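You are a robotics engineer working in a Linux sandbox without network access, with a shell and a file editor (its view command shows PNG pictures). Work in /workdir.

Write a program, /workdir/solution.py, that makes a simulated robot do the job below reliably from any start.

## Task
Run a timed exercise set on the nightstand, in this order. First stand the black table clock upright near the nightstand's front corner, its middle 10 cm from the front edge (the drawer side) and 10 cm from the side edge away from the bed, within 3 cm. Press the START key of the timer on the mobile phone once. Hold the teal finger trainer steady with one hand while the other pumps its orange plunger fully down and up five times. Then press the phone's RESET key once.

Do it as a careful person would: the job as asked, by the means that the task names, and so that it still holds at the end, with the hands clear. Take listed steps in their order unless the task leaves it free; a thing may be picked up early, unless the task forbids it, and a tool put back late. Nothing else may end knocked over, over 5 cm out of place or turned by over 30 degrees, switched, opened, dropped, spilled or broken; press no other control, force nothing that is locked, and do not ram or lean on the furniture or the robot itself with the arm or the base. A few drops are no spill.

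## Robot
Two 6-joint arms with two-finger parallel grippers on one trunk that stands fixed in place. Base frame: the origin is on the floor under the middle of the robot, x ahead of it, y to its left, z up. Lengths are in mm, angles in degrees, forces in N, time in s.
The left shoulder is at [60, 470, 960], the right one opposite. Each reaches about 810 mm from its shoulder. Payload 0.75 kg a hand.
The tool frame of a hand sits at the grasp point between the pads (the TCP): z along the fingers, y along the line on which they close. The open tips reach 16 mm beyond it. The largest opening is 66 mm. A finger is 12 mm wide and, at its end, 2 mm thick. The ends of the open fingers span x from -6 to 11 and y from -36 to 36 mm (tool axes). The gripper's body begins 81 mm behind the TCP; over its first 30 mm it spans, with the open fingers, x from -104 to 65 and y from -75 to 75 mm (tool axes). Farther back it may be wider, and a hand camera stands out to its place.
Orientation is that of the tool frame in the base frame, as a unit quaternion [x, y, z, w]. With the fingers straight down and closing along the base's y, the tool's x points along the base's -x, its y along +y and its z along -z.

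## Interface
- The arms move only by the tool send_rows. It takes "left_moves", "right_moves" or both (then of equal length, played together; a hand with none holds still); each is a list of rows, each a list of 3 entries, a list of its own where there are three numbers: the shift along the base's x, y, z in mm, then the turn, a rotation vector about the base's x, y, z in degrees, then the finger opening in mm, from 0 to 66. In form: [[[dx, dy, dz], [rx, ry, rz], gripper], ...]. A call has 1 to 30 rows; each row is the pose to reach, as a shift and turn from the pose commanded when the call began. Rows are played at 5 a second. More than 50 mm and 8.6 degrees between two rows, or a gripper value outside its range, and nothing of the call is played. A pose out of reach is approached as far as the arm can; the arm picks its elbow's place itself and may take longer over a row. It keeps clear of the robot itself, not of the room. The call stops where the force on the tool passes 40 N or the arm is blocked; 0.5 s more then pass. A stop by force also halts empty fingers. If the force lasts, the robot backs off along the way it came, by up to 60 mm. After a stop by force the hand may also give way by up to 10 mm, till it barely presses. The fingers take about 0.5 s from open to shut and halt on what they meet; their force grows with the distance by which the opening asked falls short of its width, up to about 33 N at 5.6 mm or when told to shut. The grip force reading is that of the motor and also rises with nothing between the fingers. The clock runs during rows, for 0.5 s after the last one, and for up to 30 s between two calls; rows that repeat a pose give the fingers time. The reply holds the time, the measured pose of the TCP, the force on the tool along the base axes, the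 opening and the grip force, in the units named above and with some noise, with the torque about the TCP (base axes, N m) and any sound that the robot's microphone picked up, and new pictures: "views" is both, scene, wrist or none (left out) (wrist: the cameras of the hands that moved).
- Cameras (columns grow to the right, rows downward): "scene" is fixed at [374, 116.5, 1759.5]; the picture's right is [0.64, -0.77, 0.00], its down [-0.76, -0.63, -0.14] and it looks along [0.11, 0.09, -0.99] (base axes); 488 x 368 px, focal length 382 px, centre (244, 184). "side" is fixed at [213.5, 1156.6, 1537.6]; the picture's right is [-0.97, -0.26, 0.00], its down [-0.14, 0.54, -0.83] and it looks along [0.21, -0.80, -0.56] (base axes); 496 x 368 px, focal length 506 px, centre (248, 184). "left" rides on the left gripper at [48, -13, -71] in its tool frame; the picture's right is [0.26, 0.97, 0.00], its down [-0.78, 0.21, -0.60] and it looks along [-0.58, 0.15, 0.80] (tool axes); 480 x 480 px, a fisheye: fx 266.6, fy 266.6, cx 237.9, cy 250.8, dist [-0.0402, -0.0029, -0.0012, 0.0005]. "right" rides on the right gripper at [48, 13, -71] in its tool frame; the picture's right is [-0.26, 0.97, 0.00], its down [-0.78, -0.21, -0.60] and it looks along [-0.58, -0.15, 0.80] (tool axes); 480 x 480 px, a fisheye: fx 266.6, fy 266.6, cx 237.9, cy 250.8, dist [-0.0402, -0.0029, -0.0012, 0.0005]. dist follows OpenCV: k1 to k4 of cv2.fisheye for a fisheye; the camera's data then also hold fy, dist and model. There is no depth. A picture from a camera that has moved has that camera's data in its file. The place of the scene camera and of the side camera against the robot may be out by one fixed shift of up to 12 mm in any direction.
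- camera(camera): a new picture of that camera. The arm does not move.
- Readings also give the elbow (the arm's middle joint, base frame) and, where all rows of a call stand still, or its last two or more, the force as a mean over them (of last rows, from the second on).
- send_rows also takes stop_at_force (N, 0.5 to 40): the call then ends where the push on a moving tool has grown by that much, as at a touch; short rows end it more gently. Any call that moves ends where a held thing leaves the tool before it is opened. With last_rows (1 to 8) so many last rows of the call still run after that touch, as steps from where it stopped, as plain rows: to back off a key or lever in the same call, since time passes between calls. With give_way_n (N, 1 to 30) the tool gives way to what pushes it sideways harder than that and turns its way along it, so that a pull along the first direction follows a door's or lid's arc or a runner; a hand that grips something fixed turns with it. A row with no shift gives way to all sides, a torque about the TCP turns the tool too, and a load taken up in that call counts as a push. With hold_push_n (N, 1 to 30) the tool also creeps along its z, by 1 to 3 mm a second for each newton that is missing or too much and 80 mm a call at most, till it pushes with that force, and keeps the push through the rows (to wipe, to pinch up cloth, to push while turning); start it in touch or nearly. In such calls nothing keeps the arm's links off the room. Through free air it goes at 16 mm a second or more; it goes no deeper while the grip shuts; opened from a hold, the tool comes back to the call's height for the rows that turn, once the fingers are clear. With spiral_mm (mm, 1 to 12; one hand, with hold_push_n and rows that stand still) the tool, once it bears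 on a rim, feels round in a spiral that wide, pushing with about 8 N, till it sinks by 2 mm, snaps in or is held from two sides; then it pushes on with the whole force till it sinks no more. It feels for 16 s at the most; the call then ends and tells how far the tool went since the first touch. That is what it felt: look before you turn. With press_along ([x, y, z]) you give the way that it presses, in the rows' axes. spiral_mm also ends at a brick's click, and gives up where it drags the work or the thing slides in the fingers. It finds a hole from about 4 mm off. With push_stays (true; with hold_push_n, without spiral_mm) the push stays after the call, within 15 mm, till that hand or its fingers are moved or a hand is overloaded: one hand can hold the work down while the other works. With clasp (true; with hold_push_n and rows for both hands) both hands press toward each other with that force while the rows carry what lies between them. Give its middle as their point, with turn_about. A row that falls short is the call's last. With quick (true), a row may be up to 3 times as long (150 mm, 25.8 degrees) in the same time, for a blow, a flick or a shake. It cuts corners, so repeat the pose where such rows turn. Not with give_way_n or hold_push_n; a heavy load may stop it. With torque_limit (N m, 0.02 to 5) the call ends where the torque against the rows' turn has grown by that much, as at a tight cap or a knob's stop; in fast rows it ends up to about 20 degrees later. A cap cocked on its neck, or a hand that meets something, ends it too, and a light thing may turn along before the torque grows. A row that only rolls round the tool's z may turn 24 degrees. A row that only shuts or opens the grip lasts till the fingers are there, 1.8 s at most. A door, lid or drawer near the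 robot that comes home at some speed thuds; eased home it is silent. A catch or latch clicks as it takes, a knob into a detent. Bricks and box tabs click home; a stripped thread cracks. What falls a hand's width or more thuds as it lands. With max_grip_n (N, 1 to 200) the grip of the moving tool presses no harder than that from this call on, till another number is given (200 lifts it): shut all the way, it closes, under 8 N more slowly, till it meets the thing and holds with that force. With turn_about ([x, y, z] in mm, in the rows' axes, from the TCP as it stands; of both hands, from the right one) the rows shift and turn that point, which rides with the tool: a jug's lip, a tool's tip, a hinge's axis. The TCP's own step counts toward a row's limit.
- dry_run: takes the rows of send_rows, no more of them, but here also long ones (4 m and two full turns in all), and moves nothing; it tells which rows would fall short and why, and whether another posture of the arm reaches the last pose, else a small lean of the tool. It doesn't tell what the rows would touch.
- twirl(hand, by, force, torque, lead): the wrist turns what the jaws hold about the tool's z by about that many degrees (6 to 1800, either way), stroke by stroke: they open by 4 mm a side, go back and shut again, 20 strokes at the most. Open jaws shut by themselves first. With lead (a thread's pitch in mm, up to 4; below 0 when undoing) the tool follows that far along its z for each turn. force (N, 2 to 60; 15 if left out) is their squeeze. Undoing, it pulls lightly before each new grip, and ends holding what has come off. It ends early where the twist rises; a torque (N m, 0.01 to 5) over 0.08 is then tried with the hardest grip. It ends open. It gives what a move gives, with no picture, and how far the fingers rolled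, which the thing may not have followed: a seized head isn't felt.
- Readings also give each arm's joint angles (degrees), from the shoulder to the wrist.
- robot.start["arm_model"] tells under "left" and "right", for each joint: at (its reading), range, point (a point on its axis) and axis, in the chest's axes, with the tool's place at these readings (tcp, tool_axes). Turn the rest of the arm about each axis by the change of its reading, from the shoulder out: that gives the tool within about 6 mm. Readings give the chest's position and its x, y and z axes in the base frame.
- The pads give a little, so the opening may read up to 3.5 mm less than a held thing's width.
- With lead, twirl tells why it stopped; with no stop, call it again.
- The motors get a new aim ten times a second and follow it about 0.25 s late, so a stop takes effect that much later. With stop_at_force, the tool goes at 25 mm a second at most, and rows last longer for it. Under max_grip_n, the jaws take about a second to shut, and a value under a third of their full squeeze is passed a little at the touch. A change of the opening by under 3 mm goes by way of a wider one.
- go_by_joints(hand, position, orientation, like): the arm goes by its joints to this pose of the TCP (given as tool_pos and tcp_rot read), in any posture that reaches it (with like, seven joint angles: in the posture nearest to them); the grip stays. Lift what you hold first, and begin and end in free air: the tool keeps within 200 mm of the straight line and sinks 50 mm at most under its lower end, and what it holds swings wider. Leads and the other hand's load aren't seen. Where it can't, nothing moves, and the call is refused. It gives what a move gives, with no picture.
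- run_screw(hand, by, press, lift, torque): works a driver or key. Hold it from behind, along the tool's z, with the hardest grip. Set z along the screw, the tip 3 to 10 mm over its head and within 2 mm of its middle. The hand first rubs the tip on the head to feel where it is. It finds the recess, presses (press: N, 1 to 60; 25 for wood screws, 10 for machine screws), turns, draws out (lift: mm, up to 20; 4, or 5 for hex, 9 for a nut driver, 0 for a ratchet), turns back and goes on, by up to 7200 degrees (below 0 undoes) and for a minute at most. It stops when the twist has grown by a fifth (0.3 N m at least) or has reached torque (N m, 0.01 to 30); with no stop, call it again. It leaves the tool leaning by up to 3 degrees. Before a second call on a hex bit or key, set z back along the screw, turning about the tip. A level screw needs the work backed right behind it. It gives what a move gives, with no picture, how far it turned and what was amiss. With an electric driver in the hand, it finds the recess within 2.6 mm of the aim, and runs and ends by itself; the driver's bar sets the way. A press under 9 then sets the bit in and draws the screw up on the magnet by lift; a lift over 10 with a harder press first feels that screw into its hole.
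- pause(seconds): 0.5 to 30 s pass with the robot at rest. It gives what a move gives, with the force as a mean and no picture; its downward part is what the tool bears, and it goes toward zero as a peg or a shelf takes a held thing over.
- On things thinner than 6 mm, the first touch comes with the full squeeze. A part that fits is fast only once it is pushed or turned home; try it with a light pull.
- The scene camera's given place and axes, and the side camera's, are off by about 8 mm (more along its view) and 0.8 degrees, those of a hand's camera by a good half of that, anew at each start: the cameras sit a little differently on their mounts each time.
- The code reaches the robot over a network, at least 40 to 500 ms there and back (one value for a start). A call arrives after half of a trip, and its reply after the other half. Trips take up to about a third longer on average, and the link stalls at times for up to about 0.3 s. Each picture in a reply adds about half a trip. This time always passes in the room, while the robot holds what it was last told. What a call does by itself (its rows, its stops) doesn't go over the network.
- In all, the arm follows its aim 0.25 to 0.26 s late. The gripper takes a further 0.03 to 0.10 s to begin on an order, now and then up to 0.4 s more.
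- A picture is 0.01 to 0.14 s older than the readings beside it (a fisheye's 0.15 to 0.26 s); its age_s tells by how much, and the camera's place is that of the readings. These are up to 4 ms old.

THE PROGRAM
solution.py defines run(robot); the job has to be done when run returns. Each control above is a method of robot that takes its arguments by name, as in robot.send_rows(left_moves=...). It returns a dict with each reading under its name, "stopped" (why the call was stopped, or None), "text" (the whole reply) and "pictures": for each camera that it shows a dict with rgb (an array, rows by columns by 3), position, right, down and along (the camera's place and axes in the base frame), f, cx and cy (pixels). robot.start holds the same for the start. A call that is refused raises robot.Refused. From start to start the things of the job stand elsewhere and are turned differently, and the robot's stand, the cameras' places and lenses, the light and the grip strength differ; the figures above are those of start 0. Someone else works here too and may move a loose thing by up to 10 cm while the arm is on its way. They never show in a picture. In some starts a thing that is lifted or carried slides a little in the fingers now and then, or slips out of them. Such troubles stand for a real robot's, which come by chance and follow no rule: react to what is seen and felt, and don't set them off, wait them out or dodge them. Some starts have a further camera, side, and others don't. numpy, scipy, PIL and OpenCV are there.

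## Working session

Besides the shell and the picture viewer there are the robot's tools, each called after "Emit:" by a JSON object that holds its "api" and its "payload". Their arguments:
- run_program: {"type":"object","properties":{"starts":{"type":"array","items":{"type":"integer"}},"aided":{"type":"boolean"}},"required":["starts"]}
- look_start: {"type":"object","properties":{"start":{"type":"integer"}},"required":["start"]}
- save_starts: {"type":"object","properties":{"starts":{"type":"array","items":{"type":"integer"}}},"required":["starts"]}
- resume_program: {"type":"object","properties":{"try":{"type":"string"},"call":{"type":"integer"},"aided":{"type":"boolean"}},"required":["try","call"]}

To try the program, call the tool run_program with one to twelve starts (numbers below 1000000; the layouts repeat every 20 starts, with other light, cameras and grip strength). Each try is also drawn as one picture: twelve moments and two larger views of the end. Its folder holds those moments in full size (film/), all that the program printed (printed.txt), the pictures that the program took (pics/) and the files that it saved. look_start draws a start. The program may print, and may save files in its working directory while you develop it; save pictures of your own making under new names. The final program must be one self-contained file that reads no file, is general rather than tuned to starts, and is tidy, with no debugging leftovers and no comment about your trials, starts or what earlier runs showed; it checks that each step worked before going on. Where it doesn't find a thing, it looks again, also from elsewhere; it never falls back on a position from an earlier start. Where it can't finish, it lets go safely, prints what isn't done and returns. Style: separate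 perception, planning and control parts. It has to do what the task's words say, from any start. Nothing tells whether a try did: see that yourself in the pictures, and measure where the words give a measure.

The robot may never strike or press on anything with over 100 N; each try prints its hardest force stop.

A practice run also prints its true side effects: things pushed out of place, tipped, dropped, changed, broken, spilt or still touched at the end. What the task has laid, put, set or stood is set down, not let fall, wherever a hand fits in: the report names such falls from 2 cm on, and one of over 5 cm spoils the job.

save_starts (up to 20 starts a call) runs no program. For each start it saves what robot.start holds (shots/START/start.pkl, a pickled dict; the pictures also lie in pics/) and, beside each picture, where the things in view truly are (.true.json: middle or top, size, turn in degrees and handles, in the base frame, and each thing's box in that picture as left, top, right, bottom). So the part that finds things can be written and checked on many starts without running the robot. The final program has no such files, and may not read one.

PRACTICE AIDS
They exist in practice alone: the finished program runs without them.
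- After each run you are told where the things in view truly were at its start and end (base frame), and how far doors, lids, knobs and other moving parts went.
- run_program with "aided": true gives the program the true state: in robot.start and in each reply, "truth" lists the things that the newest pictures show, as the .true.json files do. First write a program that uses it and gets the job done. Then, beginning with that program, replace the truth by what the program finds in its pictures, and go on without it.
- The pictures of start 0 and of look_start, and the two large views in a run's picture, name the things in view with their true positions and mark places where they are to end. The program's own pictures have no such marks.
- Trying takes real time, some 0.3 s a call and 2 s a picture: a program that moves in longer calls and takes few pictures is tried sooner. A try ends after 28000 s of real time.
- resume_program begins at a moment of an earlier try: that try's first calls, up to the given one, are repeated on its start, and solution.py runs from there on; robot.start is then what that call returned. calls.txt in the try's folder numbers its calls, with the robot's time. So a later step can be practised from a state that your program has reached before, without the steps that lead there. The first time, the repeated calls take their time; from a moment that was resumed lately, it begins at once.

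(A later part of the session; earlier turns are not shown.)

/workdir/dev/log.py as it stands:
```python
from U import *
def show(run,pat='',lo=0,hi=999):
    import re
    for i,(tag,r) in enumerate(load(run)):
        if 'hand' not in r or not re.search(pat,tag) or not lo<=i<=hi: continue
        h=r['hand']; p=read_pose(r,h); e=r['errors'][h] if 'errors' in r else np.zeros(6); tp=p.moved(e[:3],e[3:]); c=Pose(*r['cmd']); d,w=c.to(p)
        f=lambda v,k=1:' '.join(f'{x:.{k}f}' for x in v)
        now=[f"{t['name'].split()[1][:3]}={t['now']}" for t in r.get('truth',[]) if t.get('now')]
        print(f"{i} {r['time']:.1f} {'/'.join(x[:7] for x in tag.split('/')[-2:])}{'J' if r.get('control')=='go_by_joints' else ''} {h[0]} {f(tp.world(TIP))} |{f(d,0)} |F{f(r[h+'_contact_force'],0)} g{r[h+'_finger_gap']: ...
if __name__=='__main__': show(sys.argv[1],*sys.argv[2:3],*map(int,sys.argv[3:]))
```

```bash
cd /workdir && cat src/p5_job.py
```

```text
# =============================================================================
# Control: the job
# =============================================================================

STROKES = 5
HOLD_PUSH, PUMP_PUSH = 22., 23.
# Poses from which the hands' cameras see the tabletop; the later ones serve for looking again.
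LOOKOUTS = [{'left': Pose((300, 370, 1030), hand_axes(-55, 38)), 'right': Pose((340, -80, 1040), hand_axes(45, 27))},
            {'left': Pose((400, 330, 1010), hand_axes(-70, 35)), 'right': Pose((380, -60, 1000), hand_axes(30, 30))},
            {'left': Pose((260, 260, 1060), hand_axes(-35, 35)), 'right': Pose((400, -130, 1060), hand_axes(70, 32))}]
# Poses in which the open fingers stand out against the wall.
FINGER_CHECKS = {'left': [Pose((340, 330, 1040), hand_axes(heading, 55)) for heading in (-42, -25, -60)],
                 'right': [Pose((370, -130, 1060), hand_axes(heading, 55)) for heading in (10, -5, 25)]}


class Job:
    """The right hand moves the clock and holds the trainer; the left hand presses keys and pumps."""

    def __init__(self, robot):
        self.link, self.scene = Link(robot), Scene()
        self.hands = self.left, self.right = [Hand(self.link, self.scene, name) for name in HANDS]
        self.clicked = {}  # for each key that has been pressed, whether it clicked
        self.exercise_plan = None
        self.strokes = 0

    # ---- looking

    def calibrate_cameras(self):
        for hand in self.hands:
            best = 0.
            for pose in FINGER_CHECKS[hand.name]:
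                hand.travel(pose, opening=OPEN, rest=2, look=True)
                opened = self.link.reply
                hand.play([hand.command], opening=SHUT, rest=4, look=True)
                mount, score = camera_mount(opened, self.link.reply, hand.name)
                if score > best:
                    self.scene.mounts[hand.name], best = mount, score
                if best > 0.55:
                    break

    def look_around(self):
        self.exercise_plan = None
        for lookout in LOOKOUTS:
            for hand in self.hands:
                hand.travel(lookout[hand.name], opening=OPEN, rest=2)
            cameras = self.link.robot.start['pictures']
            missing = self.scene.survey({camera: self.link.call('camera', camera=camera) for camera in cameras})
            if not missing:
                return
        raise Failure('cannot find the ' + ' and the '.join(missing))

    # ---- the clock

    def clock_miss(self):
        return np.linalg.norm(self.scene.things['clock'].pose[:2] - self.scene.things['nightstand'].world(GOAL)[:2])

    def holds_clock(self):
        return self.right.opening == SHUT and 38 < self.right.gap < 58

    def grasp_clock(self, heading, tilt):
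        hand = self.right

        def backed(distance):
            return grasp_pose(self.scene.things['clock'], heading, tilt, distance)

        def miss():
            across = backed(0).axes[:, 1]
            return across * (across @ (backed(0).position - hand.pose.position))

        hand.travel(backed(APPROACH), opening=OPEN, look=True)
        hand.check('clock')
        hand.play([hand.command_for(backed(STANDOFF))], rest=2, look=True)
        hand.steer('clock', miss, 2.)
        hand.play([hand.command.moved(*hand.pose.to(backed(0)))], pace=15, rest=2)
        hand.play([hand.command], opening=SHUT, rest=5, look=True)
        if not self.holds_clock():
            raise Upset('the fingers did not close on the clock')

    def carry_clock(self, place):
        """Takes the held clock over the other things, till the hand is a little above the pose place."""
        hand = self.right
        for _ in range(3):
            with contextlib.suppress(Upset):
                hand.lift(place.world(TIP)[2] + CARRY_LIFT, pace=20, look=True)
                hand.play([hand.command_for(place, CARRY_LIFT - hand.lag)], pace=25, look=True)
                hand.play([hand.command_for(place, SLIDE + HOVER)], pace=15, rest=2, look=True)
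                hand.free_lag = hand.lag
                return
            if not self.holds_clock():
                raise Upset('the clock slipped out of the fingers')

    def move_clock(self):
        hand = self.right
        heading, tilt, placed = plan_clock(self.scene, hand.arm)
        try:
            self.grasp_clock(heading, tilt)
            planned, target = grasp_pose(self.scene.things['clock'], heading, tilt), grasp_pose(placed, placed.pose[2], tilt)
            self.carry_clock(Pose(target.world(planned.local(hand.pose.position)), target.axes @ planned.axes.T @ hand.pose.axes))
        finally:
            self.release_clock()

    def place_clock(self, tolerance):
        """Moves the clock till it is seen standing within tolerance of its place."""
        moves = 0
        while self.clock_miss() > tolerance:
            if moves == 3:
                raise Failure('the clock does not come to stand at its place')
            self.move_clock()
            self.look_around()
            moves += 1

    def release_clock(self):
        """Opens the hand; a clock that it holds is first lowered till its weight is taken."""
        hand = self.right
        if self.holds_clock():
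            with contextlib.suppress(Upset):
                hand.bear(18, pace=6)
        hand.play([hand.command], opening=OPEN, rest=3, look=True)

    # ---- the timer

    def key_has_worked(self, key):
        """Judges by the timer's bar in the last picture, or else by the click."""
        full = self.scene.timer_is_full(self.link.reply, self.left.name)
        return self.clicked[key] if full is None else full == (key == 'RESET')

    def press_key(self, key):
        hand, spot = self.left, KEYS[key] + KEY_AIM
        hand.hover('phone', spot, plan_key(self.scene, hand.arm, key, self.right.arm.balls(self.right.pose)))
        hand.aim('phone', spot, 1.5)
        if key in self.clicked and self.key_has_worked(key):
            return
        self.clicked[key] = False
        self.clicked[key] = hand.creep(TOP_HEIGHT + spot[2])
        hand.lift(TOP_HEIGHT + spot[2] + HOVER, pace=45, rest=2, look=True)
        hand.check('phone')
        if not self.key_has_worked(key):
            raise Upset(f'the timer did not follow the {key} key')

    # ---- the trainer

    def prepare_exercise(self):
        """Brings the holding hand over the trainer, so that the set fits into the timer's run."""
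        if self.exercise_plan is None:
            spot, holding, pumping = plan_exercise(self.scene, self.right.arm, self.left.arm)
            self.right.hover('trainer', spot, holding, HOLD_HOVER)
            self.right.aim('trainer', spot, 2.5)
            self.exercise_plan = spot, pumping

    def check_hold(self):
        if self.right.push < HOLD_PUSH / 2 or abs(self.right.tip[2] - TOP_HEIGHT - TRAINER_TOP) > 8:
            raise Upset('the trainer is not held')

    def exercise(self):
        holder, pumper = self.right, self.left
        if self.strokes == STROKES:
            return
        self.prepare_exercise()
        spot, pumping = self.exercise_plan
        self.link.call('camera', camera=holder.name)
        holder.aim('trainer', spot, 4.)
        holder.bear(HOLD_PUSH, pace=10, height=TOP_HEIGHT + TRAINER_TOP)
        self.check_hold()
        pumper.hover('trainer', PLUNGER_TOP * UP, pumping)
        pumper.aim('trainer', PLUNGER_TOP * UP, 5.)
        self.pump()
        pumper.withdraw()
        holder.travel(LOOKOUTS[0][holder.name])

    def pump(self):
        """The first stroke feels for the plunger's stop; the others have to get as deep."""
        hand, stop = self.left, TOP_HEIGHT + PLUNGER_TOP - PLUNGER_TRAVEL
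        down, bottom = hand.lowered(stop, PUMP_PUSH), -np.inf
        while self.strokes < STROKES:
            self.check_hold()
            with contextlib.suppress(Upset):  # after a stop by force, too, the depth tells
                hand.play([down], pace=25)
                if hand.tip[2] > bottom + 0.5:
                    hand.sink(stop + 1.5)
                    down, bottom = hand.arm.swung(hand.command, 2), hand.tip[2]
            if not stop - 7 < hand.tip[2] < stop + 3:
                raise Upset('the plunger did not go fully down')
            self.strokes += 1
            hand.lift(hand.tip[2] + PLUNGER_TRAVEL + 9)

    # ---- the whole

    def attempt(self, step, *arguments):
        """Runs the step; after an upset, it looks around and runs it again."""
        for number in range(5):
            try:
                if number:
                    self.look_around()
                return step(*arguments)
            except Upset as upset:
                print(f'Setback: {upset}.')
        raise Failure('too many setbacks')

    def finish(self):
        self.look_around()
        self.place_clock(26.)

    def run(self):
        steps = {'calibrate the hand cameras': (self.calibrate_cameras,),
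                 'find the things': (self.look_around,),
                 'stand the clock at its place': (self.place_clock, 22.),
                 'get ready to hold the trainer': (self.prepare_exercise,),
                 'press START': (self.press_key, 'START'),
                 'pump the trainer': (self.exercise,),
                 'press RESET': (self.press_key, 'RESET'),
                 'check that the clock still stands at its place': (self.finish,)}
        try:
            for name in list(steps):
                self.attempt(*steps[name])
                del steps[name]
        except (Failure, self.link.robot.Refused) as reason:
            for hand in self.hands:
                with contextlib.suppress(Upset, self.link.robot.Refused):
                    hand.travel(LOOKOUTS[0][hand.name])
            print(f'Stopped: {reason}. Not done: {"; ".join(steps)}. Strokes made: {self.strokes} of {STROKES}.')


def run(robot):
    Job(robot).run()
```

```bash
cd /workdir && cat src/p4_control.py
```

```text
# =============================================================================
# Control: moving one hand
# =============================================================================

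SAG, DROOP = 38., 10.  # how far a rising and a sinking arm stay under their command
RESTING_PULL, REACH_STIFFNESS = 4., 7.  # the inward force read at rest, and its growth for each mm that the reach trails


class Upset(Exception):
    """Something was not as expected; the step has to look again and start over."""


class Link:
    """The robot, its newest readings and pictures, and the number of clicks that it has heard."""

    def __init__(self, robot):
        self.robot, self.reply, self.clicks = robot, robot.start, 0

    def call(self, control, **arguments):
        reply = getattr(self.robot, control)(**arguments)
        self.reply = {**self.reply, **reply}
        self.clicks += str(reply.get('heard')).count('click')
        return self.reply


class Hand:
    """Moves one arm. Poses are true ones; commands are in the terms of the arm's readings."""

    def __init__(self, link, scene, name):
        self.link, self.scene, self.name = link, scene, name
        self.arm = Arm(link.robot.start, name)
        self.command = self.reading
        self.opening = OPEN
        self.free_lag = 0.  # the lag when it last came down through free air

    @property
    def reading(self):
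        return read_pose(self.link.reply, self.name)

    @property
    def pose(self):
        return self.scene.true_pose(self.reading, self.name)

    @property
    def tip(self):
        return self.pose.world(TIP)

    @property
    def gap(self):
        return self.link.reply[self.name + '_finger_gap']

    @property
    def slack(self):
        """The command, drawn in till it no longer pulls the elbow open."""
        outward = unit((self.reading.position - self.arm.shoulder) * (1, 1, 0))
        pull = max(0, -outward @ self.link.reply[self.name + '_contact_force'] - RESTING_PULL)
        return self.command.moved(-outward * pull / REACH_STIFFNESS)

    @property
    def lag(self):
        """How far the hand stays above its command."""
        return self.reading.position[2] - self.command.position[2]

    @property
    def push(self):
        """The lag that comes from bearing on something; 2 mm of it are about 1 N."""
        return self.lag - self.free_lag

    def command_for(self, pose, rise=DROOP):
        return self.arm.swung(self.scene.reading_for(pose, self.name), rise)

    def send(self, control, command, **arguments):
        reply = self.link.call(control, **arguments)
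        if reply['stopped'] or 'out of reach' in reply['text']:
            self.command = self.reading
            raise Upset(f"the {self.name} hand fell short ({reply['stopped'] or 'out of reach'})")
        self.command = command

    def play(self, commands, opening=None, pace=35., rest=1, look=False):
        """Goes through the commands on straight lines, at pace mm a row."""
        self.opening = self.opening if opening is None else opening
        path = []
        for start, end in zip([self.command, *commands], commands):
            shift, turn = start.to(end)
            path += start.line_to(end, int(max(np.linalg.norm(shift) / pace, np.linalg.norm(turn) / 7)) + 1)
        path += path[-1:] * rest
        for first in range(0, len(path), 30):
            part = path[first:first + 30]
            rows = [[shift.tolist(), turn.tolist(), self.opening] for shift, turn in map(self.command.to, part)]
            views = 'wrist' if look and first + 30 >= len(path) else 'none'
            self.send('send_rows', part[-1], **{self.name + '_moves': rows}, views=views)

    def swing(self, rise, **options):
        self.play([self.arm.swung(self.command, rise)], **options)

    def wait(self, seconds):
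        self.play([self.command], rest=round(5 * seconds) - 1)

    def lift(self, height, **options):
        """Swings up till the fingertips are about at that height."""
        for _ in range(4):
            self.swing(height - self.tip[2] + max(self.lag + SAG, 0), **options)
            if self.tip[2] > height - 5:
                return
        raise Upset(f'the {self.name} hand does not rise')

    def withdraw(self):
        """Rises off what it touches and clear of all things."""
        if self.tip[2] < TRAVEL_HEIGHT - 20:
            clear = self.command_for(self.arm.above(self.pose, TRAVEL_HEIGHT), SAG)
            self.play([self.arm.swung(self.command, self.lag + SAG + 15), clear], rest=0)

    def travel(self, pose, **options):
        """Withdraws and goes across to the pose; going by the joints takes the wrist through straight."""
        self.withdraw()
        command = self.command_for(pose, SAG)
        posture = [*self.link.reply[self.name + '_joint angles'][:4], 0, 0, 0]
        with contextlib.suppress(self.link.robot.Refused):
            self.send('go_by_joints', command, hand=self.name, position=command.position.tolist(),
                      orientation=Rotation.from_matrix(command.axes).as_quat().tolist(), like=posture)
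        self.play([command], **options)

    def check(self, name):
        """Tracks the named thing in the picture of the last move."""
        if not self.scene.track(self.link.reply, self.name, name):
            raise Upset(f'the {name} or a thing beside it is not where it was')

    def steer(self, name, miss, tolerance):
        """Shifts the hand, looking each time, till the miss that it measures is small."""
        for _ in range(8):
            self.check(name)
            if np.linalg.norm(miss()) < tolerance:
                return
            if np.linalg.norm(miss()) > 35:
                break
            self.play([self.command.moved(miss())], rest=2, look=True)
        raise Upset(f'the {self.name} hand does not settle at the {name}')

    def hover(self, name, spot, axes, height=HOVER):
        """Brings the shut fingertips that high over the spot of the named thing, looking on the way."""
        def above(rise):
            point = self.scene.things[name].world(spot)
            return self.arm.above(Pose(point - axes @ TIP, axes), point[2] + rise)

        self.travel(above(TRAVEL_HEIGHT - TOP_HEIGHT - spot[2]), opening=SHUT, look=True)
        for rise in sorted({height, max(height, PLUNGER_TOP - spot[2] + HOVER)}, reverse=True):
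            self.check(name)
            self.play([self.command_for(above(rise))], rest=2, look=True)
        self.free_lag = self.lag

    def aim(self, name, spot, tolerance):
        """Steers the hovering fingertips to where a swing down lands them on the spot."""
        def miss():
            target = self.scene.things[name].world(spot)
            return (target - self.arm.swung(self.pose, target[2] - self.tip[2]).world(TIP)) * (1, 1, 0)

        self.steer(name, miss, tolerance)

    def lowered(self, height, push=0.):
        """The command that swings the fingertips down to the height, and pushes that hard there."""
        return self.arm.swung(self.slack, self.push - push - max(self.tip[2] - height, 0))

    def bear(self, push, pace, height=np.inf):
        """Swings down till it pushes that hard: straight to the height, if it is known, else in steps."""
        for _ in range(10):
            self.play([self.lowered(height, push)], pace=pace)
            if self.push > push - 4:
                return
            if self.tip[2] < TOP_HEIGHT + 20:
                break
        raise Upset(f'the {self.name} hand meets nothing')

    def sink(self, height):
        """Swings down in steps till the fingertips, at most at that height, are at a hard stop."""
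        while self.push < 42:
            before = self.tip[2]
            self.swing(-6, pace=10)
            if before - self.tip[2] < 0.7 and self.tip[2] < height:
                return

    def creep(self, height):
        """Presses a key whose top is at the height; returns whether it clicked.

        A tip that slides on a key makes it count twice. So the hand stops just above the key, with
        no pull left on its elbow, and is left to settle by its own weight."""
        clicks, heights = self.link.clicks, []
        for gap in (12., 3.5, 3.5):
            if self.tip[2] > height + gap + 1:
                self.play([self.lowered(height + gap)], pace=15)
                self.free_lag = self.lag
        while self.link.clicks == clicks:
            heights.append(self.tip[2])
            if self.push > 8 or len(heights) > 60:
                return False
            if len(heights) % 4 == 0 and heights[-4] - heights[-1] < 0.15:
                self.swing(-1.5)
            else:
                self.wait(1.2)
        self.wait(5.6)
        return True
```

```bash
cd /workdir && python dev/log.py 030_start45/ 2>&1 | cut -c1-230 | head -150
```

```text
1 2.0 calibra/travelJ l 335.6 325.9 1055.8 |1 -1 -6 |F10 -4 6 g66    
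2 3.2 calibra/travel l 335.9 326.6 1055.8 |1 -1 -6 |F11 0 5 g66    P
3 5.2 calibra l 335.8 327.0 1055.4 |1 -0 -6 |F6 -6 1 g0    P
4 7.4 calibra/travelJ r 375.7 -134.8 1066.2 |3 3 -15 |F7 14 4 g66    
5 8.5 calibra/travel r 375.7 -134.7 1066.0 |3 3 -15 |F7 15 3 g66    P
6 10.6 calibra r 375.2 -134.4 1066.0 |2 3 -15 |F6 13 2 g0    P
7 12.1 look_ar/travelJ l 288.8 367.4 1040.3 |-0 -1 -9 |F4 -3 -8 g0    
8 13.7 look_ar/travel l 288.5 368.8 1041.1 |-1 0 -8 |F4 -4 -7 g66    
9 15.5 look_ar/travelJ r 332.7 -88.1 1052.0 |-2 -1 -7 |F-10 -12 -9 g0    
10 17.9 look_ar/travel r 332.1 -88.2 1051.9 |-3 -1 -7 |F-3 -5 -3 g66    
15 27.1 grasp_c/travelJ r 497.5 -99.1 912.1 |-1 3 -2 |F3 3 5 g66    
16 28.1 grasp_c/travel r 497.5 -99.4 911.6 |-1 2 -3 |F2 3 6 g66    P
17 29.8 move_cl/grasp_c r 547.7 -74.1 851.8 |-5 -2 -8 |F-13 -11 6 g66    P
18 32.2 move_cl/grasp_c r 616.0 -33.3 817.5 |-5 -2 -10 |F-16 -12 6 g66    
19 34.1 move_cl/grasp_c r 616.1 -33.2 817.3 |-5 -2 -10 |F-10 -7 7 g48    P
20 36.6 lift/swing r 627.1 -24.4 913.7 |-2 -0 -56 |F-3 -2 -12 g48    P
21 37.7 lift/swing r 628.0 -23.6 931.2 |-1 1 -56 |F6 4 -12 g48    P
22 40.7 move_cl/carry_c r 459.7 189.8 965.9 |2 -3 -22 |F-10 -16 7 g48    P
23 42.9 move_cl/carry_c r 457.1 185.9 875.1 |0 -5 -22 |F-7 -11 8 g48    P
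24 44.5 release/bear r 455.9 185.5 864.8 |0 -3 -14 |F3 2 0 g48    
25 45.7 release/bear r 454.7 183.7 850.2 |-0 -3 -18 |F-2 -4 4 g48    
26 47.0 release/bear r 453.7 181.7 836.6 |-0 -4 -17 |F-3 -8 5 g48    
27 48.6 release/bear r 452.2 179.8 826.0 |-1 -3 -14 |F1 1 2 g48    
28 49.8 release/bear r 451.4 177.8 816.0 |-1 -4 -14 |F-3 -6 5 g48    
29 51.0 release/bear r 451.3 178.0 815.9 |0 -2 -4 |F-1 -6 8 g48    
30 54.0 move_cl/release r 451.2 179.2 816.9 |-0 -1 -3 |F3 5 -2 g66    P
31 54.8 look_ar/travelJ l 287.2 369.0 1047.8 |-3 0 -2 |F-7 2 -1 g66    
32 56.0 look_ar/travel l 287.7 368.8 1047.7 |-3 0 -2 |F-7 3 -1 g66    
33 57.6 travel/withdra r 409.1 129.2 894.4 |3 0 -35 |F10 18 -7 g66    
34 59.9 look_ar/travelJ r 335.9 -81.9 1042.3 |1 5 -17 |F10 15 4 g66    
35 61.0 look_ar/travel r 336.2 -82.8 1042.1 |1 4 -17 |F8 12 2 g66    
40 71.0 hover/travelJ r 458.9 -112.3 937.6 |-1 1 -1 |F3 1 6 g66    
41 72.3 hover/travel r 460.0 -113.1 936.3 |-0 0 -2 |F3 2 3 g0    P
42 74.5 prepare/hover r 506.2 -11.2 829.2 |-4 -4 -9 |F-12 -11 6 g0    P
43 75.8 prepare/hover r 514.3 5.2 818.9 |-4 -5 -8 |F-12 -12 7 g0    P
44 77.1 aim/steer r 518.7 9.1 817.9 |-3 -5 -10 |F-12 -12 6 g0    P
45 79.5 hover/travelJ l 552.4 186.2 942.5 |-4 4 -9 |F-13 9 1 g66    
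46 80.9 hover/travel l 554.0 184.6 943.9 |-2 2 -7 |F-14 8 -1 g0    P
47 82.8 press_k/hover l 620.3 149.1 828.4 |-4 5 -11 |F-18 11 3 g0    P
48 84.3 press_k/hover l 645.5 134.5 777.1 |-3 4 -9 |F-20 13 6 g0    P
49 85.6 aim/steer l 647.6 131.6 776.9 |-3 4 -10 |F-20 14 5 g0    P
50 87.0 press_k/creep l 643.6 132.0 763.6 |-0 1 -4 |F5 -2 6 g0    
51 88.0 press_k/creep l 639.9 133.9 750.7 |-1 1 -4 |F6 -4 6 g0 click sta=1.0   
52 94.2 creep/wait l 639.9 133.9 750.3 |-1 1 -4 |F3 -2 6 g0  sta=1.0   
53 95.5 lift/swing l 644.4 131.1 774.6 |-9 6 -40 |F-2 1 -9 g0    P
55 98.3 exercis/bear r 507.1 1.9 769.7 |3 3 15 |F-10 -8 17 g0    
56 100.1 travel/withdra l 583.2 166.5 923.7 |1 0 -28 |F16 -8 -4 g0    
57 101.7 hover/travelJ l 502.1 65.6 941.6 |-1 4 -9 |F-20 15 -4 g0    
58 102.7 hover/travel l 502.0 65.3 941.8 |-1 3 -9 |F-18 14 -3 g0    P
59 104.6 exercis/hover l 507.6 39.7 828.8 |-3 5 -10 |F-20 17 2 g0    P
60 106.1 exercis/pump l 501.8 42.6 792.9 |8 -4 22 |F6 -4 15 g0  plu=12.7   
61 107.1 sink/swing l 502.0 42.6 790.6 |9 -5 25 |F2 -1 17 g0  plu=15.0   
62 108.0 sink/swing l 502.0 42.5 790.5 |11 -7 31 |F0 2 22 g0  plu=15.0   
63 109.0 sink/swing l 502.1 42.6 790.4 |13 -8 37 |F-11 10 25 g0  plu=15.0   
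64 111.0 travel/withdra l 502.6 69.9 920.4 |-1 -1 -30 |F20 -15 -1 g0    
65 113.3 look_ar/travelJ l 291.7 369.0 1045.5 |1 0 -4 |F10 -1 6 g0    
66 114.9 look_ar/travel l 291.0 368.9 1045.5 |0 0 -4 |F7 1 5 g66    
67 117.0 travel/withdra r 460.1 -110.0 916.6 |-0 1 -21 |F13 9 -6 g0    
68 119.9 look_ar/travelJ r 336.4 -86.3 1035.2 |2 1 -24 |F2 1 -8 g0    
69 121.9 look_ar/travel r 335.8 -86.7 1038.4 |1 0 -21 |F1 1 -6 g66    
74 132.2 hover/travelJ r 459.0 -112.3 937.2 |-1 2 -1 |F2 2 6 g66    
75 133.7 hover/travel r 459.5 -113.6 935.4 |-1 0 -3 |F-3 1 3 g0    P
76 135.8 prepare/hover r 506.5 -10.9 828.5 |-4 -4 -9 |F-13 -11 6 g0    P
77 137.2 prepare/hover r 515.5 5.0 817.6 |-3 -5 -10 |F-11 -12 7 g0    P
78 138.5 aim/steer r 517.9 9.2 817.9 |-3 -4 -10 |F-13 -11 6 g0    P
80 141.2 exercis/bear r 509.4 2.4 769.5 |3 2 13 |F-0 -2 13 g0    
81 143.6 hover/travelJ l 503.4 67.1 942.2 |-2 3 -9 |F-20 14 -4 g66    
82 145.0 hover/travel l 504.9 66.6 942.4 |-1 2 -9 |F-20 16 -5 g0    P
83 146.9 exercis/hover l 504.6 38.9 829.2 |-3 4 -10 |F-20 17 2 g0    P
84 148.4 exercis/pump l 500.6 41.8 790.6 |8 -7 20 |F-2 2 16 g0  plu=15.0   
85 149.4 sink/swing l 500.6 41.9 790.4 |9 -8 26 |F8 -6 21 g0  plu=15.0   
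86 150.3 sink/swing l 500.7 41.9 790.4 |11 -9 32 |F-1 1 23 g0  plu=15.0   
87 151.3 sink/swing l 500.7 42.0 790.3 |12 -10 38 |F0 1 26 g0  plu=15.0   
88 153.3 travel/withdra l 502.8 69.1 919.1 |-1 -1 -32 |F22 -17 0 g0    
89 155.7 look_ar/travelJ l 291.9 368.4 1046.1 |1 -0 -3 |F11 0 7 g0    
90 157.2 look_ar/travel l 290.9 369.0 1044.5 |0 0 -5 |F6 3 1 g65    
91 159.5 travel/withdra r 464.0 -111.8 917.0 |0 0 -21 |F12 10 -5 g0    
92 162.4 look_ar/travelJ r 336.5 -87.2 1035.3 |2 0 -24 |F1 -1 -10 g0    
93 163.9 look_ar/travel r 336.7 -87.0 1036.7 |2 0 -22 |F1 -0 -8 g66    
98 174.3 hover/travelJ r 458.7 -112.3 938.1 |-1 2 -1 |F2 2 6 g66    
99 175.7 hover/travel r 458.6 -113.6 935.8 |-1 0 -3 |F-2 1 3 g0    P
100 177.8 prepare/hover r 506.3 -12.6 829.8 |-3 -5 -8 |F-11 -11 6 g0    P
101 179.2 prepare/hover r 514.5 5.3 818.7 |-4 -4 -9 |F-13 -12 6 g0    P
102 180.5 aim/steer r 517.8 9.5 817.3 |-4 -4 -10 |F-12 -12 7 g0    P
104 183.2 exercis/bear r 509.8 2.2 769.3 |3 2 14 |F-8 -8 16 g0    
105 185.6 hover/travelJ l 504.1 67.0 942.7 |-1 3 -8 |F-20 15 -5 g65    
106 186.9 hover/travel l 504.4 66.5 942.1 |-1 2 -9 |F-17 13 -2 g0    P
107 188.8 exercis/hover l 504.8 37.1 829.4 |-3 2 -10 |F-15 13 3 g0    P
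108 190.3 exercis/pump l 500.8 41.7 792.0 |7 -6 21 |F4 -3 15 g0  plu=13.7   
109 191.3 sink/swing l 500.8 41.7 790.3 |9 -7 26 |F8 -7 19 g0  plu=15.0   
110 192.3 sink/swing l 501.0 41.7 790.3 |10 -8 32 |F0 -1 23 g0  plu=15.0   
111 193.2 sink/swing l 501.0 41.8 790.2 |12 -9 38 |F1 -1 25 g0  plu=15.0   
112 195.2 travel/withdra l 503.8 68.8 917.7 |-1 -2 -33 |F20 -17 -0 g0    
113 197.6 look_ar/travelJ l 292.3 369.1 1045.7 |2 0 -4 |F10 -2 5 g0    
114 199.2 look_ar/travel l 292.1 369.6 1045.0 |1 1 -5 |F10 -2 5 g66    
115 201.4 travel/withdra r 463.2 -111.3 918.4 |-1 1 -20 |F13 10 -7 g0    
116 204.3 look_ar/travelJ r 335.6 -87.0 1035.3 |1 0 -24 |F2 -1 -10 g0    
117 205.9 look_ar/travel r 335.9 -86.4 1037.1 |1 1 -22 |F1 -0 -8 g66    
122 216.6 hover/travelJ r 458.5 -111.1 937.8 |-2 2 -1 |F3 2 6 g66    
123 217.9 hover/travel r 458.9 -113.3 934.8 |-1 0 -4 |F-3 -1 4 g0    P
124 220.1 prepare/hover r 506.2 -12.0 828.2 |-4 -5 -10 |F-13 -11 6 g0    P
125 221.4 prepare/hover r 515.4 4.8 818.2 |-3 -6 -9 |F-12 -12 7 g0    P
126 222.7 aim/steer r 518.1 9.6 818.5 |-3 -5 -9 |F-12 -12 7 g0    P
128 225.6 exercis/bear r 509.1 4.1 769.5 |3 2 14 |F-10 -10 15 g0    
129 228.0 hover/travelJ l 503.5 67.6 942.5 |-2 3 -8 |F-19 15 -5 g66    
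130 229.6 hover/travel l 504.3 67.3 942.6 |-1 2 -8 |F-19 15 -4 g0    P
131 231.5 exercis/hover l 504.5 38.6 829.6 |-3 4 -9 |F-20 17 1 g0    P
132 233.0 exercis/pump l 501.1 42.7 791.3 |8 -6 21 |F-8 8 15 g0  plu=14.5   
133 233.9 sink/swing l 501.1 42.9 790.8 |9 -7 26 |F2 -1 20 g0  plu=15.0   
134 234.9 sink/swing l 501.2 42.9 790.7 |11 -8 32 |F-0 2 23 g0  plu=15.0   
135 235.9 sink/swing l 501.2 42.9 790.7 |13 -9 38 |F-1 2 26 g0  plu=15.0   
136 237.9 travel/withdra l 504.0 72.3 919.7 |-0 1 -31 |F20 -16 -0 g0    
137 240.2 look_ar/travelJ l 291.9 368.4 1045.2 |1 -0 -4 |F11 -1 6 g0    
138 241.8 look_ar/travel l 291.5 369.4 1044.9 |1 1 -5 |F7 -1 1 g66    
139 244.0 travel/withdra r 465.3 -108.7 917.3 |0 1 -21 |F12 9 -6 g0    
140 246.8 look_ar/travelJ r 336.2 -87.0 1035.9 |1 0 -23 |F1 -1 -10 g0    
141 248.4 look_ar/travel r 336.6 -86.9 1036.8 |2 0 -22 |F4 3 -5 g66    
146 258.5 hover/travelJ r 458.9 -111.5 938.1 |-1 2 -0 |F3 2 5 g66    
147 259.8 hover/travel r 459.0 -113.2 934.8 |-1 0 -4 |F-1 0 4 g0    P
148 261.9 prepare/hover r 508.5 -10.0 828.2 |-1 -3 -10 |F-14 -12 6 g0    P
149 263.3 prepare/hover r 516.8 7.5 817.9 |-2 -3 -9 |F-13 -13 7 g0    P
151 266.0 exercis/bear r 507.4 0.0 769.2 |3 3 13 |F-7 -5 16 g0    
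152 268.4 hover/travelJ l 504.1 67.5 943.1 |-2 3 -8 |F-20 15 -4 g66    
153 269.7 hover/travel l 504.2 66.7 942.0 |-1 2 -9 |F-12 10 -2 g0    P
154 271.6 exercis/hover l 504.1 41.2 828.2 |-3 6 -11 |F-20 16 3 g0    P
155 273.2 exercis/pump l 501.1 44.6 790.4 |8 -4 19 |F-12 10 15 g0  plu=15.0   
156 274.1 sink/swing l 501.2 44.6 790.3 |9 -5 25 |F-6 7 19 g0  plu=15.0   
157 275.1 sink/swing l 501.3 44.6 790.3 |11 -6 31 |F-15 15 21 g0  plu=15.0   
158 276.1 sink/swing l 501.4 44.4 790.1 |13 -7 36 |F7 -3 28 g0  plu=15.0   
159 278.2 travel/withdra l 502.1 72.7 919.4 |-2 -0 -31 |F20 -14 1 g0    
160 280.5 travelJ l 291.4 368.8 1044.9 |1 -0 -5 |F9 -2 6 g0    
161 281.5 travel l 291.1 368.9 1044.4 |0 0 -5 |F10 -1 5 g0    
162 283.6 travel/withdra r 465.2 -113.6 917.6 |2 1 -20 |F11 10 -6 g0    
163 286.5 travelJ r 336.7 -86.8 1035.4 |2 0 -24 |F2 -1 -10 g0    
164 287.5 travel r 336.4 -86.7 1036.5 |2 1 -23 |F2 1 -9 g0    
```

```bash
cd /workdir && cat src/p3_plan.py; cat dev/log.py; cat dev/wrap.py
```

```text
# =============================================================================
# Planning: poses of the hands that are in reach and clear of things
# =============================================================================

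TIP = np.array([10., 0., 16.])  # the corner of the shut fingers that touches, in the tool frame
GRASP_HEIGHT = 100.
OPEN, SHUT = 66., 0.
APPROACH, STANDOFF = 150., 80.  # how far from the grasp the open hand takes its first and its last look
HOVER = 30.  # how far above a key or the plunger the fingertips take their last look
HOLD_HOVER = PLUNGER_TOP - TRAINER_TOP + 18  # the same for the trainer's body, clear of the plunger
TRAVEL_HEIGHT = TOP_HEIGHT + CLOCK_HEIGHT + 45
SLIDE = CLOCK_HEIGHT - GRASP_HEIGHT + 16  # how far the clock can slide down and still be held
CARRY_LIFT = PLUNGER_TOP + SLIDE
KEY_AIM = np.array([-2., 0., 1.])  # from a key's middle to where the tip lands, in the phone's frame
GOAL = np.array([100 - TOP_SIZE[0] / 2, TOP_SIZE[1] / 2 - 100, 0])

# Balls (x, y, z, radius) round a hand, with room for its errors.
FINGER_BALLS = np.array([(6, 1, 10, 7), (3, 4, -5, 13), (1, 9, -25, 21), (5, 12, -52, 30)], float)
BODY_BALLS = np.array([*((x, y, -95, 26) for x in (-12, 22) for y in range(-60, 61, 30)), (50, 0, -76, 30),
                       (-45, 0, -118, 28), (-82, 0, -106, 36), (0, 0, -140, 42), (0, 0, -190, 46)], float)


def hand_axes(heading, tilt, roll=0):
    """Fingers that lean by tilt from straight down toward heading; unrolled, they close level."""
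    return yawed(heading) @ rotation((0, 180 - tilt, 0)) @ yawed(roll)


class Arm:
    """The geometry of one arm."""

    def __init__(self, start, hand):
        model = start['arm_model'][hand]
        chest = Pose(start['chest position'], np.transpose(start['chest axes']))
        joints = chest.world([model['point'][1], model['point'][3], model['point'][5], model['tcp']])
        self.name, self.shoulder = hand, joints[0]
        self.upper_arm, self.forearm, self.hand_length = np.linalg.norm(np.diff(joints, axis=0), axis=1)

    def heading(self, point):
        return np.degrees(np.arctan2(point[1] - self.shoulder[1], point[0] - self.shoulder[0]))

    def wrist(self, pose):
        return pose.world((0, 0, -self.hand_length))

    def shoulder_axis(self, pose):
        return unit(np.cross(self.wrist(pose) - self.shoulder, UP))

    def elbow(self, pose):
        span = self.wrist(pose) - self.shoulder
        length = np.linalg.norm(span)
        cosine = (self.upper_arm ** 2 + length ** 2 - self.forearm ** 2) / (2 * self.upper_arm * length)
        turn = rotation(self.shoulder_axis(pose) * np.degrees(np.arccos(min(cosine, 1))))
        return self.shoulder + turn @ unit(span) * self.upper_arm

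    def spare_reach(self, pose):
        return self.upper_arm + self.forearm - np.linalg.norm(self.wrist(pose) - self.shoulder)

    def strain(self, pose):
        """A cost for a nearly straight elbow, or for a wrist that is nearly straight or near its stop."""
        bend = np.degrees(np.arccos(unit(self.wrist(pose) - self.elbow(pose)) @ pose.axes[:, 2]))
        spare = self.spare_reach(pose)
        return (0.25 * max(0, 65 - spare) + 0.6 * max(0, 40 - spare) + 5 * max(0, 15 - spare)
                + 0.5 * max(0, 20 - bend, 5 * (bend - 95)) + 4 * max(0, 12 - bend))

    def swung(self, pose, rise):
        """The pose raised by the shoulder joint alone, so that the other joints' friction plays no part."""
        axis, span = self.shoulder_axis(pose), pose.position - self.shoulder
        radius = np.linalg.norm(np.cross(axis, span))
        turn = axis * np.degrees(np.arcsin((span[2] + rise) / radius) - np.arcsin(span[2] / radius))
        return pose.moved(rotation(turn) @ span - span, turn)

    def above(self, pose, height):
        """The pose raised till the fingertips are at that height: swung at first, then drawn back."""
        rise = max(0, height - pose.world(TIP)[2])
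        pose = self.swung(pose, min(rise, HOLD_HOVER))
        return pose.moved(pose.axes[:, 2] * max(0, rise - HOLD_HOVER) / min(pose.axes[2, 2], -0.6))

    def balls(self, pose, gap=0):
        fingers = [np.c_[finger(FINGER_BALLS[:, :3], gap, side), FINGER_BALLS[:, 3]] for side in (-1, 1)]
        hand = np.vstack([*fingers, BODY_BALLS])
        forearm = np.linspace(self.wrist(pose), self.elbow(pose), 7)[1:]
        return np.vstack([np.c_[pose.world(hand[:, :3]), hand[:, 3]], np.c_[forearm, np.full(6, 45)]])


def clearance(balls, things, touched=None):
    """The least room between the balls and the things, but for the part that is to be touched."""
    return min((part.distance(thing.local(balls[:, :3])) - balls[:, 3]).min()
               for thing in things for part in thing.parts if part.kind == 'solid' and part is not touched)


def room_between(balls, others):
    return (cdist(balls[:, :3], others[:, :3]) - balls[:, 3:] - others[:, 3]).min()


def crowding(room):
    return 1.5 * max(0, 15 - room) + 4 * max(0, 7 - room)


def touch_options(scene, arm, points, touched, depth=0., tilts=range(15, 56, 8)):
    """Ways to press shut fingers that deep into one of the points, as (cost, pose, balls), best first."""
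    options = []
    for point, aside, tilt, roll in itertools.product(points, range(-60, 61, 20), tilts, (-50, -25, 0, 25, 50)):
        axes = hand_axes(arm.heading(point) + aside, tilt, roll)
        pose = Pose(point - axes @ TIP, axes)
        awkward = 0.04 * abs(aside) + 0.05 * abs(roll) + 0.008 * (tilt - 20) ** 2
        if awkward + arm.strain(scene.reading_for(pose, arm.name)) < 40:
            way = [arm.swung(pose, -depth), *(arm.above(pose, height) for height in np.linspace(point[2] + HOVER, TRAVEL_HEIGHT, 4))]
            strain = max(arm.strain(scene.reading_for(stage, arm.name)) for stage in way)
            balls = np.vstack([arm.balls(stage) for stage in way])
            body = arm.balls(way[0])[2 * len(FINGER_BALLS):]
            room = min(clearance(balls, scene.things.values(), touched), clearance(body, scene.things.values()))
            options.append((awkward + strain + crowding(room), pose, balls))
    return sorted(options, key=lambda option: option[0])


def cheapest(options, what):
    """The plan of the best (cost, plan) option, if it is good enough."""
    cost, plan = min(options, key=lambda option: option[0], default=(np.inf, None))
    if cost > 80:
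        raise Failure(f'no clear way in reach to {what}')
    return plan


def plan_key(scene, arm, key, other_arm):
    """The axes of the hand for pressing the key, clear of the balls round the other arm."""
    options = touch_options(scene, arm, [scene.things['phone'].world(KEYS[key])], PHONE.parts[-1], tilts=range(26, 45, 3))
    return cheapest([(cost + 2 * crowding(room_between(way, other_arm)), pose.axes) for cost, pose, way in options],
                    f'the {key} key')


def plan_exercise(scene, holder, pumper):
    """The spot on the trainer (its own frame) and the axes for holding it, and the axes for pumping."""
    trainer = scene.things['trainer']
    spots = trainer.world(block((-22, 0, 22), (-33, 33), (TRAINER_TOP,)))
    holds = touch_options(scene, holder, spots, TRAINER.parts[0])[:80]
    pumps = touch_options(scene, pumper, [trainer.world(PLUNGER_TOP * UP)], TRAINER.parts[1], PLUNGER_TRAVEL)[:80]
    options = []
    for hold_cost, hold, _ in holds:
        holding = holder.balls(hold)
        for pump_cost, pump, way in pumps:
            room = room_between(holding, way)
            options.append((hold_cost + pump_cost + 2 * crowding(room), (trainer.local(hold.world(TIP)), hold.axes, pump.axes)))
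    return cheapest(options, 'hold and pump the trainer')


def grasp_pose(clock, heading, tilt, backed=0.):
    """The hand across the clock's thickness, from the end that suits the heading, or that far before it."""
    axes = hand_axes(heading + wrapped(clock.pose[2] - heading, 180), tilt)
    return Pose(clock.world(GRASP_HEIGHT * UP) - backed * axes[:, 2], axes)


def plan_clock(scene, arm):
    """The heading and tilt for grasping the clock, and the clock as it is to stand."""
    def strain(*poses):
        return max(arm.strain(scene.reading_for(pose, arm.name)) for pose in poses)

    clock, nightstand = scene.things['clock'], scene.things['nightstand']
    trainer = scene.things['trainer'].world((0, 0, 0))
    others = [thing for thing in scene.things.values() if thing is not clock]
    foot = filled(level(oblong(91, 57), 5))
    heading, options = arm.heading(clock.pose), []
    heading += wrapped(clock.pose[2] - heading, 180)
    for tilt in range(26, 69, 3):
        grasp = grasp_pose(clock, heading, tilt)
        grasp_cost = strain(*(grasp_pose(clock, heading, tilt, backed) for backed in (0, STANDOFF, APPROACH)))
        grasp_cost += crowding(clearance(arm.balls(grasp, OPEN), others)) + 0.1 * tilt
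        for offset, aside in itertools.product([(0, 0), *circle(8)[::3]], range(-30, 31, 10)):
            place = nightstand.world(GOAL + (*offset, 0))
            placed = clock.at((*place[:2], arm.heading(place) + aside))
            pose = grasp_pose(placed, placed.pose[2], tilt)
            room = clearance(np.vstack([arm.balls(pose, OPEN), np.c_[placed.world(foot), np.zeros(len(foot))]]), others)
            cost = strain(pose, arm.above(pose, TRAVEL_HEIGHT), *grasp.line_to(pose, 4)[1:-1]) + crowding(room)
            cost += 0.8 * np.hypot(*offset) + 0.1 * abs(placed.pose[2] - heading)
            cost += 1.2 * (np.linalg.norm(nightstand.world(GOAL) - trainer) - np.linalg.norm(place - trainer))
            options.append((grasp_cost + cost, (heading, tilt, placed)))
    return cheapest(options, 'move the clock')
from U import *
def show(run,pat='',lo=0,hi=999):
    import re
    for i,(tag,r) in enumerate(load(run)):
        if 'hand' not in r or not re.search(pat,tag) or not lo<=i<=hi: continue
        h=r['hand']; p=read_pose(r,h); e=r['errors'][h] if 'errors' in r else np.zeros(6); tp=p.moved(e[:3],e[3:]); c=Pose(*r['cmd']); d,w=c.to(p)
        f=lambda v,k=1:' '.join(f'{x:.{k}f}' for x in v)
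        now=[f"{t['name'].split()[1][:3]}={t['now']}" for t in r.get('truth',[]) if t.get('now')]
        print(f"{i} {r['time']:.1f} {'/'.join(x[:7] for x in tag.split('/')[-2:])}{'J' if r.get('control')=='go_by_joints' else ''} {h[0]} {f(tp.world(TIP))} |{f(d,0)} |F{f(r[h+'_contact_force'],0)} g{r[h+'_finger_gap']:.0f}",r.get('heard') or '',*now,(r['stopped'] or '')[:90],'REACH' if 'out of reach' in r['text'] else '','P' if r.get('pictures') else '')
if __name__=='__main__': show(sys.argv[1],*sys.argv[2:3],*map(int,sys.argv[3:]))


# ---- development logging ----
import pickle, sys, time, traceback
LOG = []
_call = Link.call
def call(self, control, **kw):
    fr = sys._getframe(1); names = []; hand = None; job = None; cmd = None
    while fr is not None and not (fr.f_code.co_name == 'run' and 'robot' in fr.f_locals):
        me = fr.f_locals.get('self')
        if isinstance(me, Hand) and hand is None: hand = me; cmd = fr.f_locals['command'] if fr.f_code.co_name == 'send' else me.command
        if isinstance(me, Job): job = me
        if fr.f_code.co_name not in ('play', 'send', 'attempt', '<dictcomp>', 'run'): names.append(fr.f_code.co_name)
        fr = fr.f_back
    old = self.reply; n0 = self.clicks; self.reply = {**self.reply, 'heard': None}
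    try: r = _call(self, control, **kw)
    except Exception as e: print('refused', control, names, str(e)[:200]); raise
    d = dict(r); d['kw'] = kw; d['control'] = control
    if d.get('pictures') is old.get('pictures'): d['pictures'] = {}
    if job:
        d['things'] = {n: t.pose.copy() for n, t in job.scene.things.items()}
        d['errors'] = dict(job.scene.errors); d['mounts'] = dict(job.scene.mounts)
        d['state'] = dict(strokes=job.strokes, clicked=dict(job.clicked), hands={h.name: (h.command.position, h.command.axes, h.opening, h.free_lag) for h in job.hands})
    if hand: d['hand'] = hand.name; d['cmd'] = (cmd.position, cmd.axes)
    LOG.append(('/'.join(names[::-1]), d))
    return r
Link.call = call
_run = run
def run(robot):
    LOG.append(('start', robot.start))
    try: _run(robot)
    except Exception: traceback.print_exc(file=sys.stdout)
    finally: pickle.dump(LOG, open('log.pkl', 'wb'))
```

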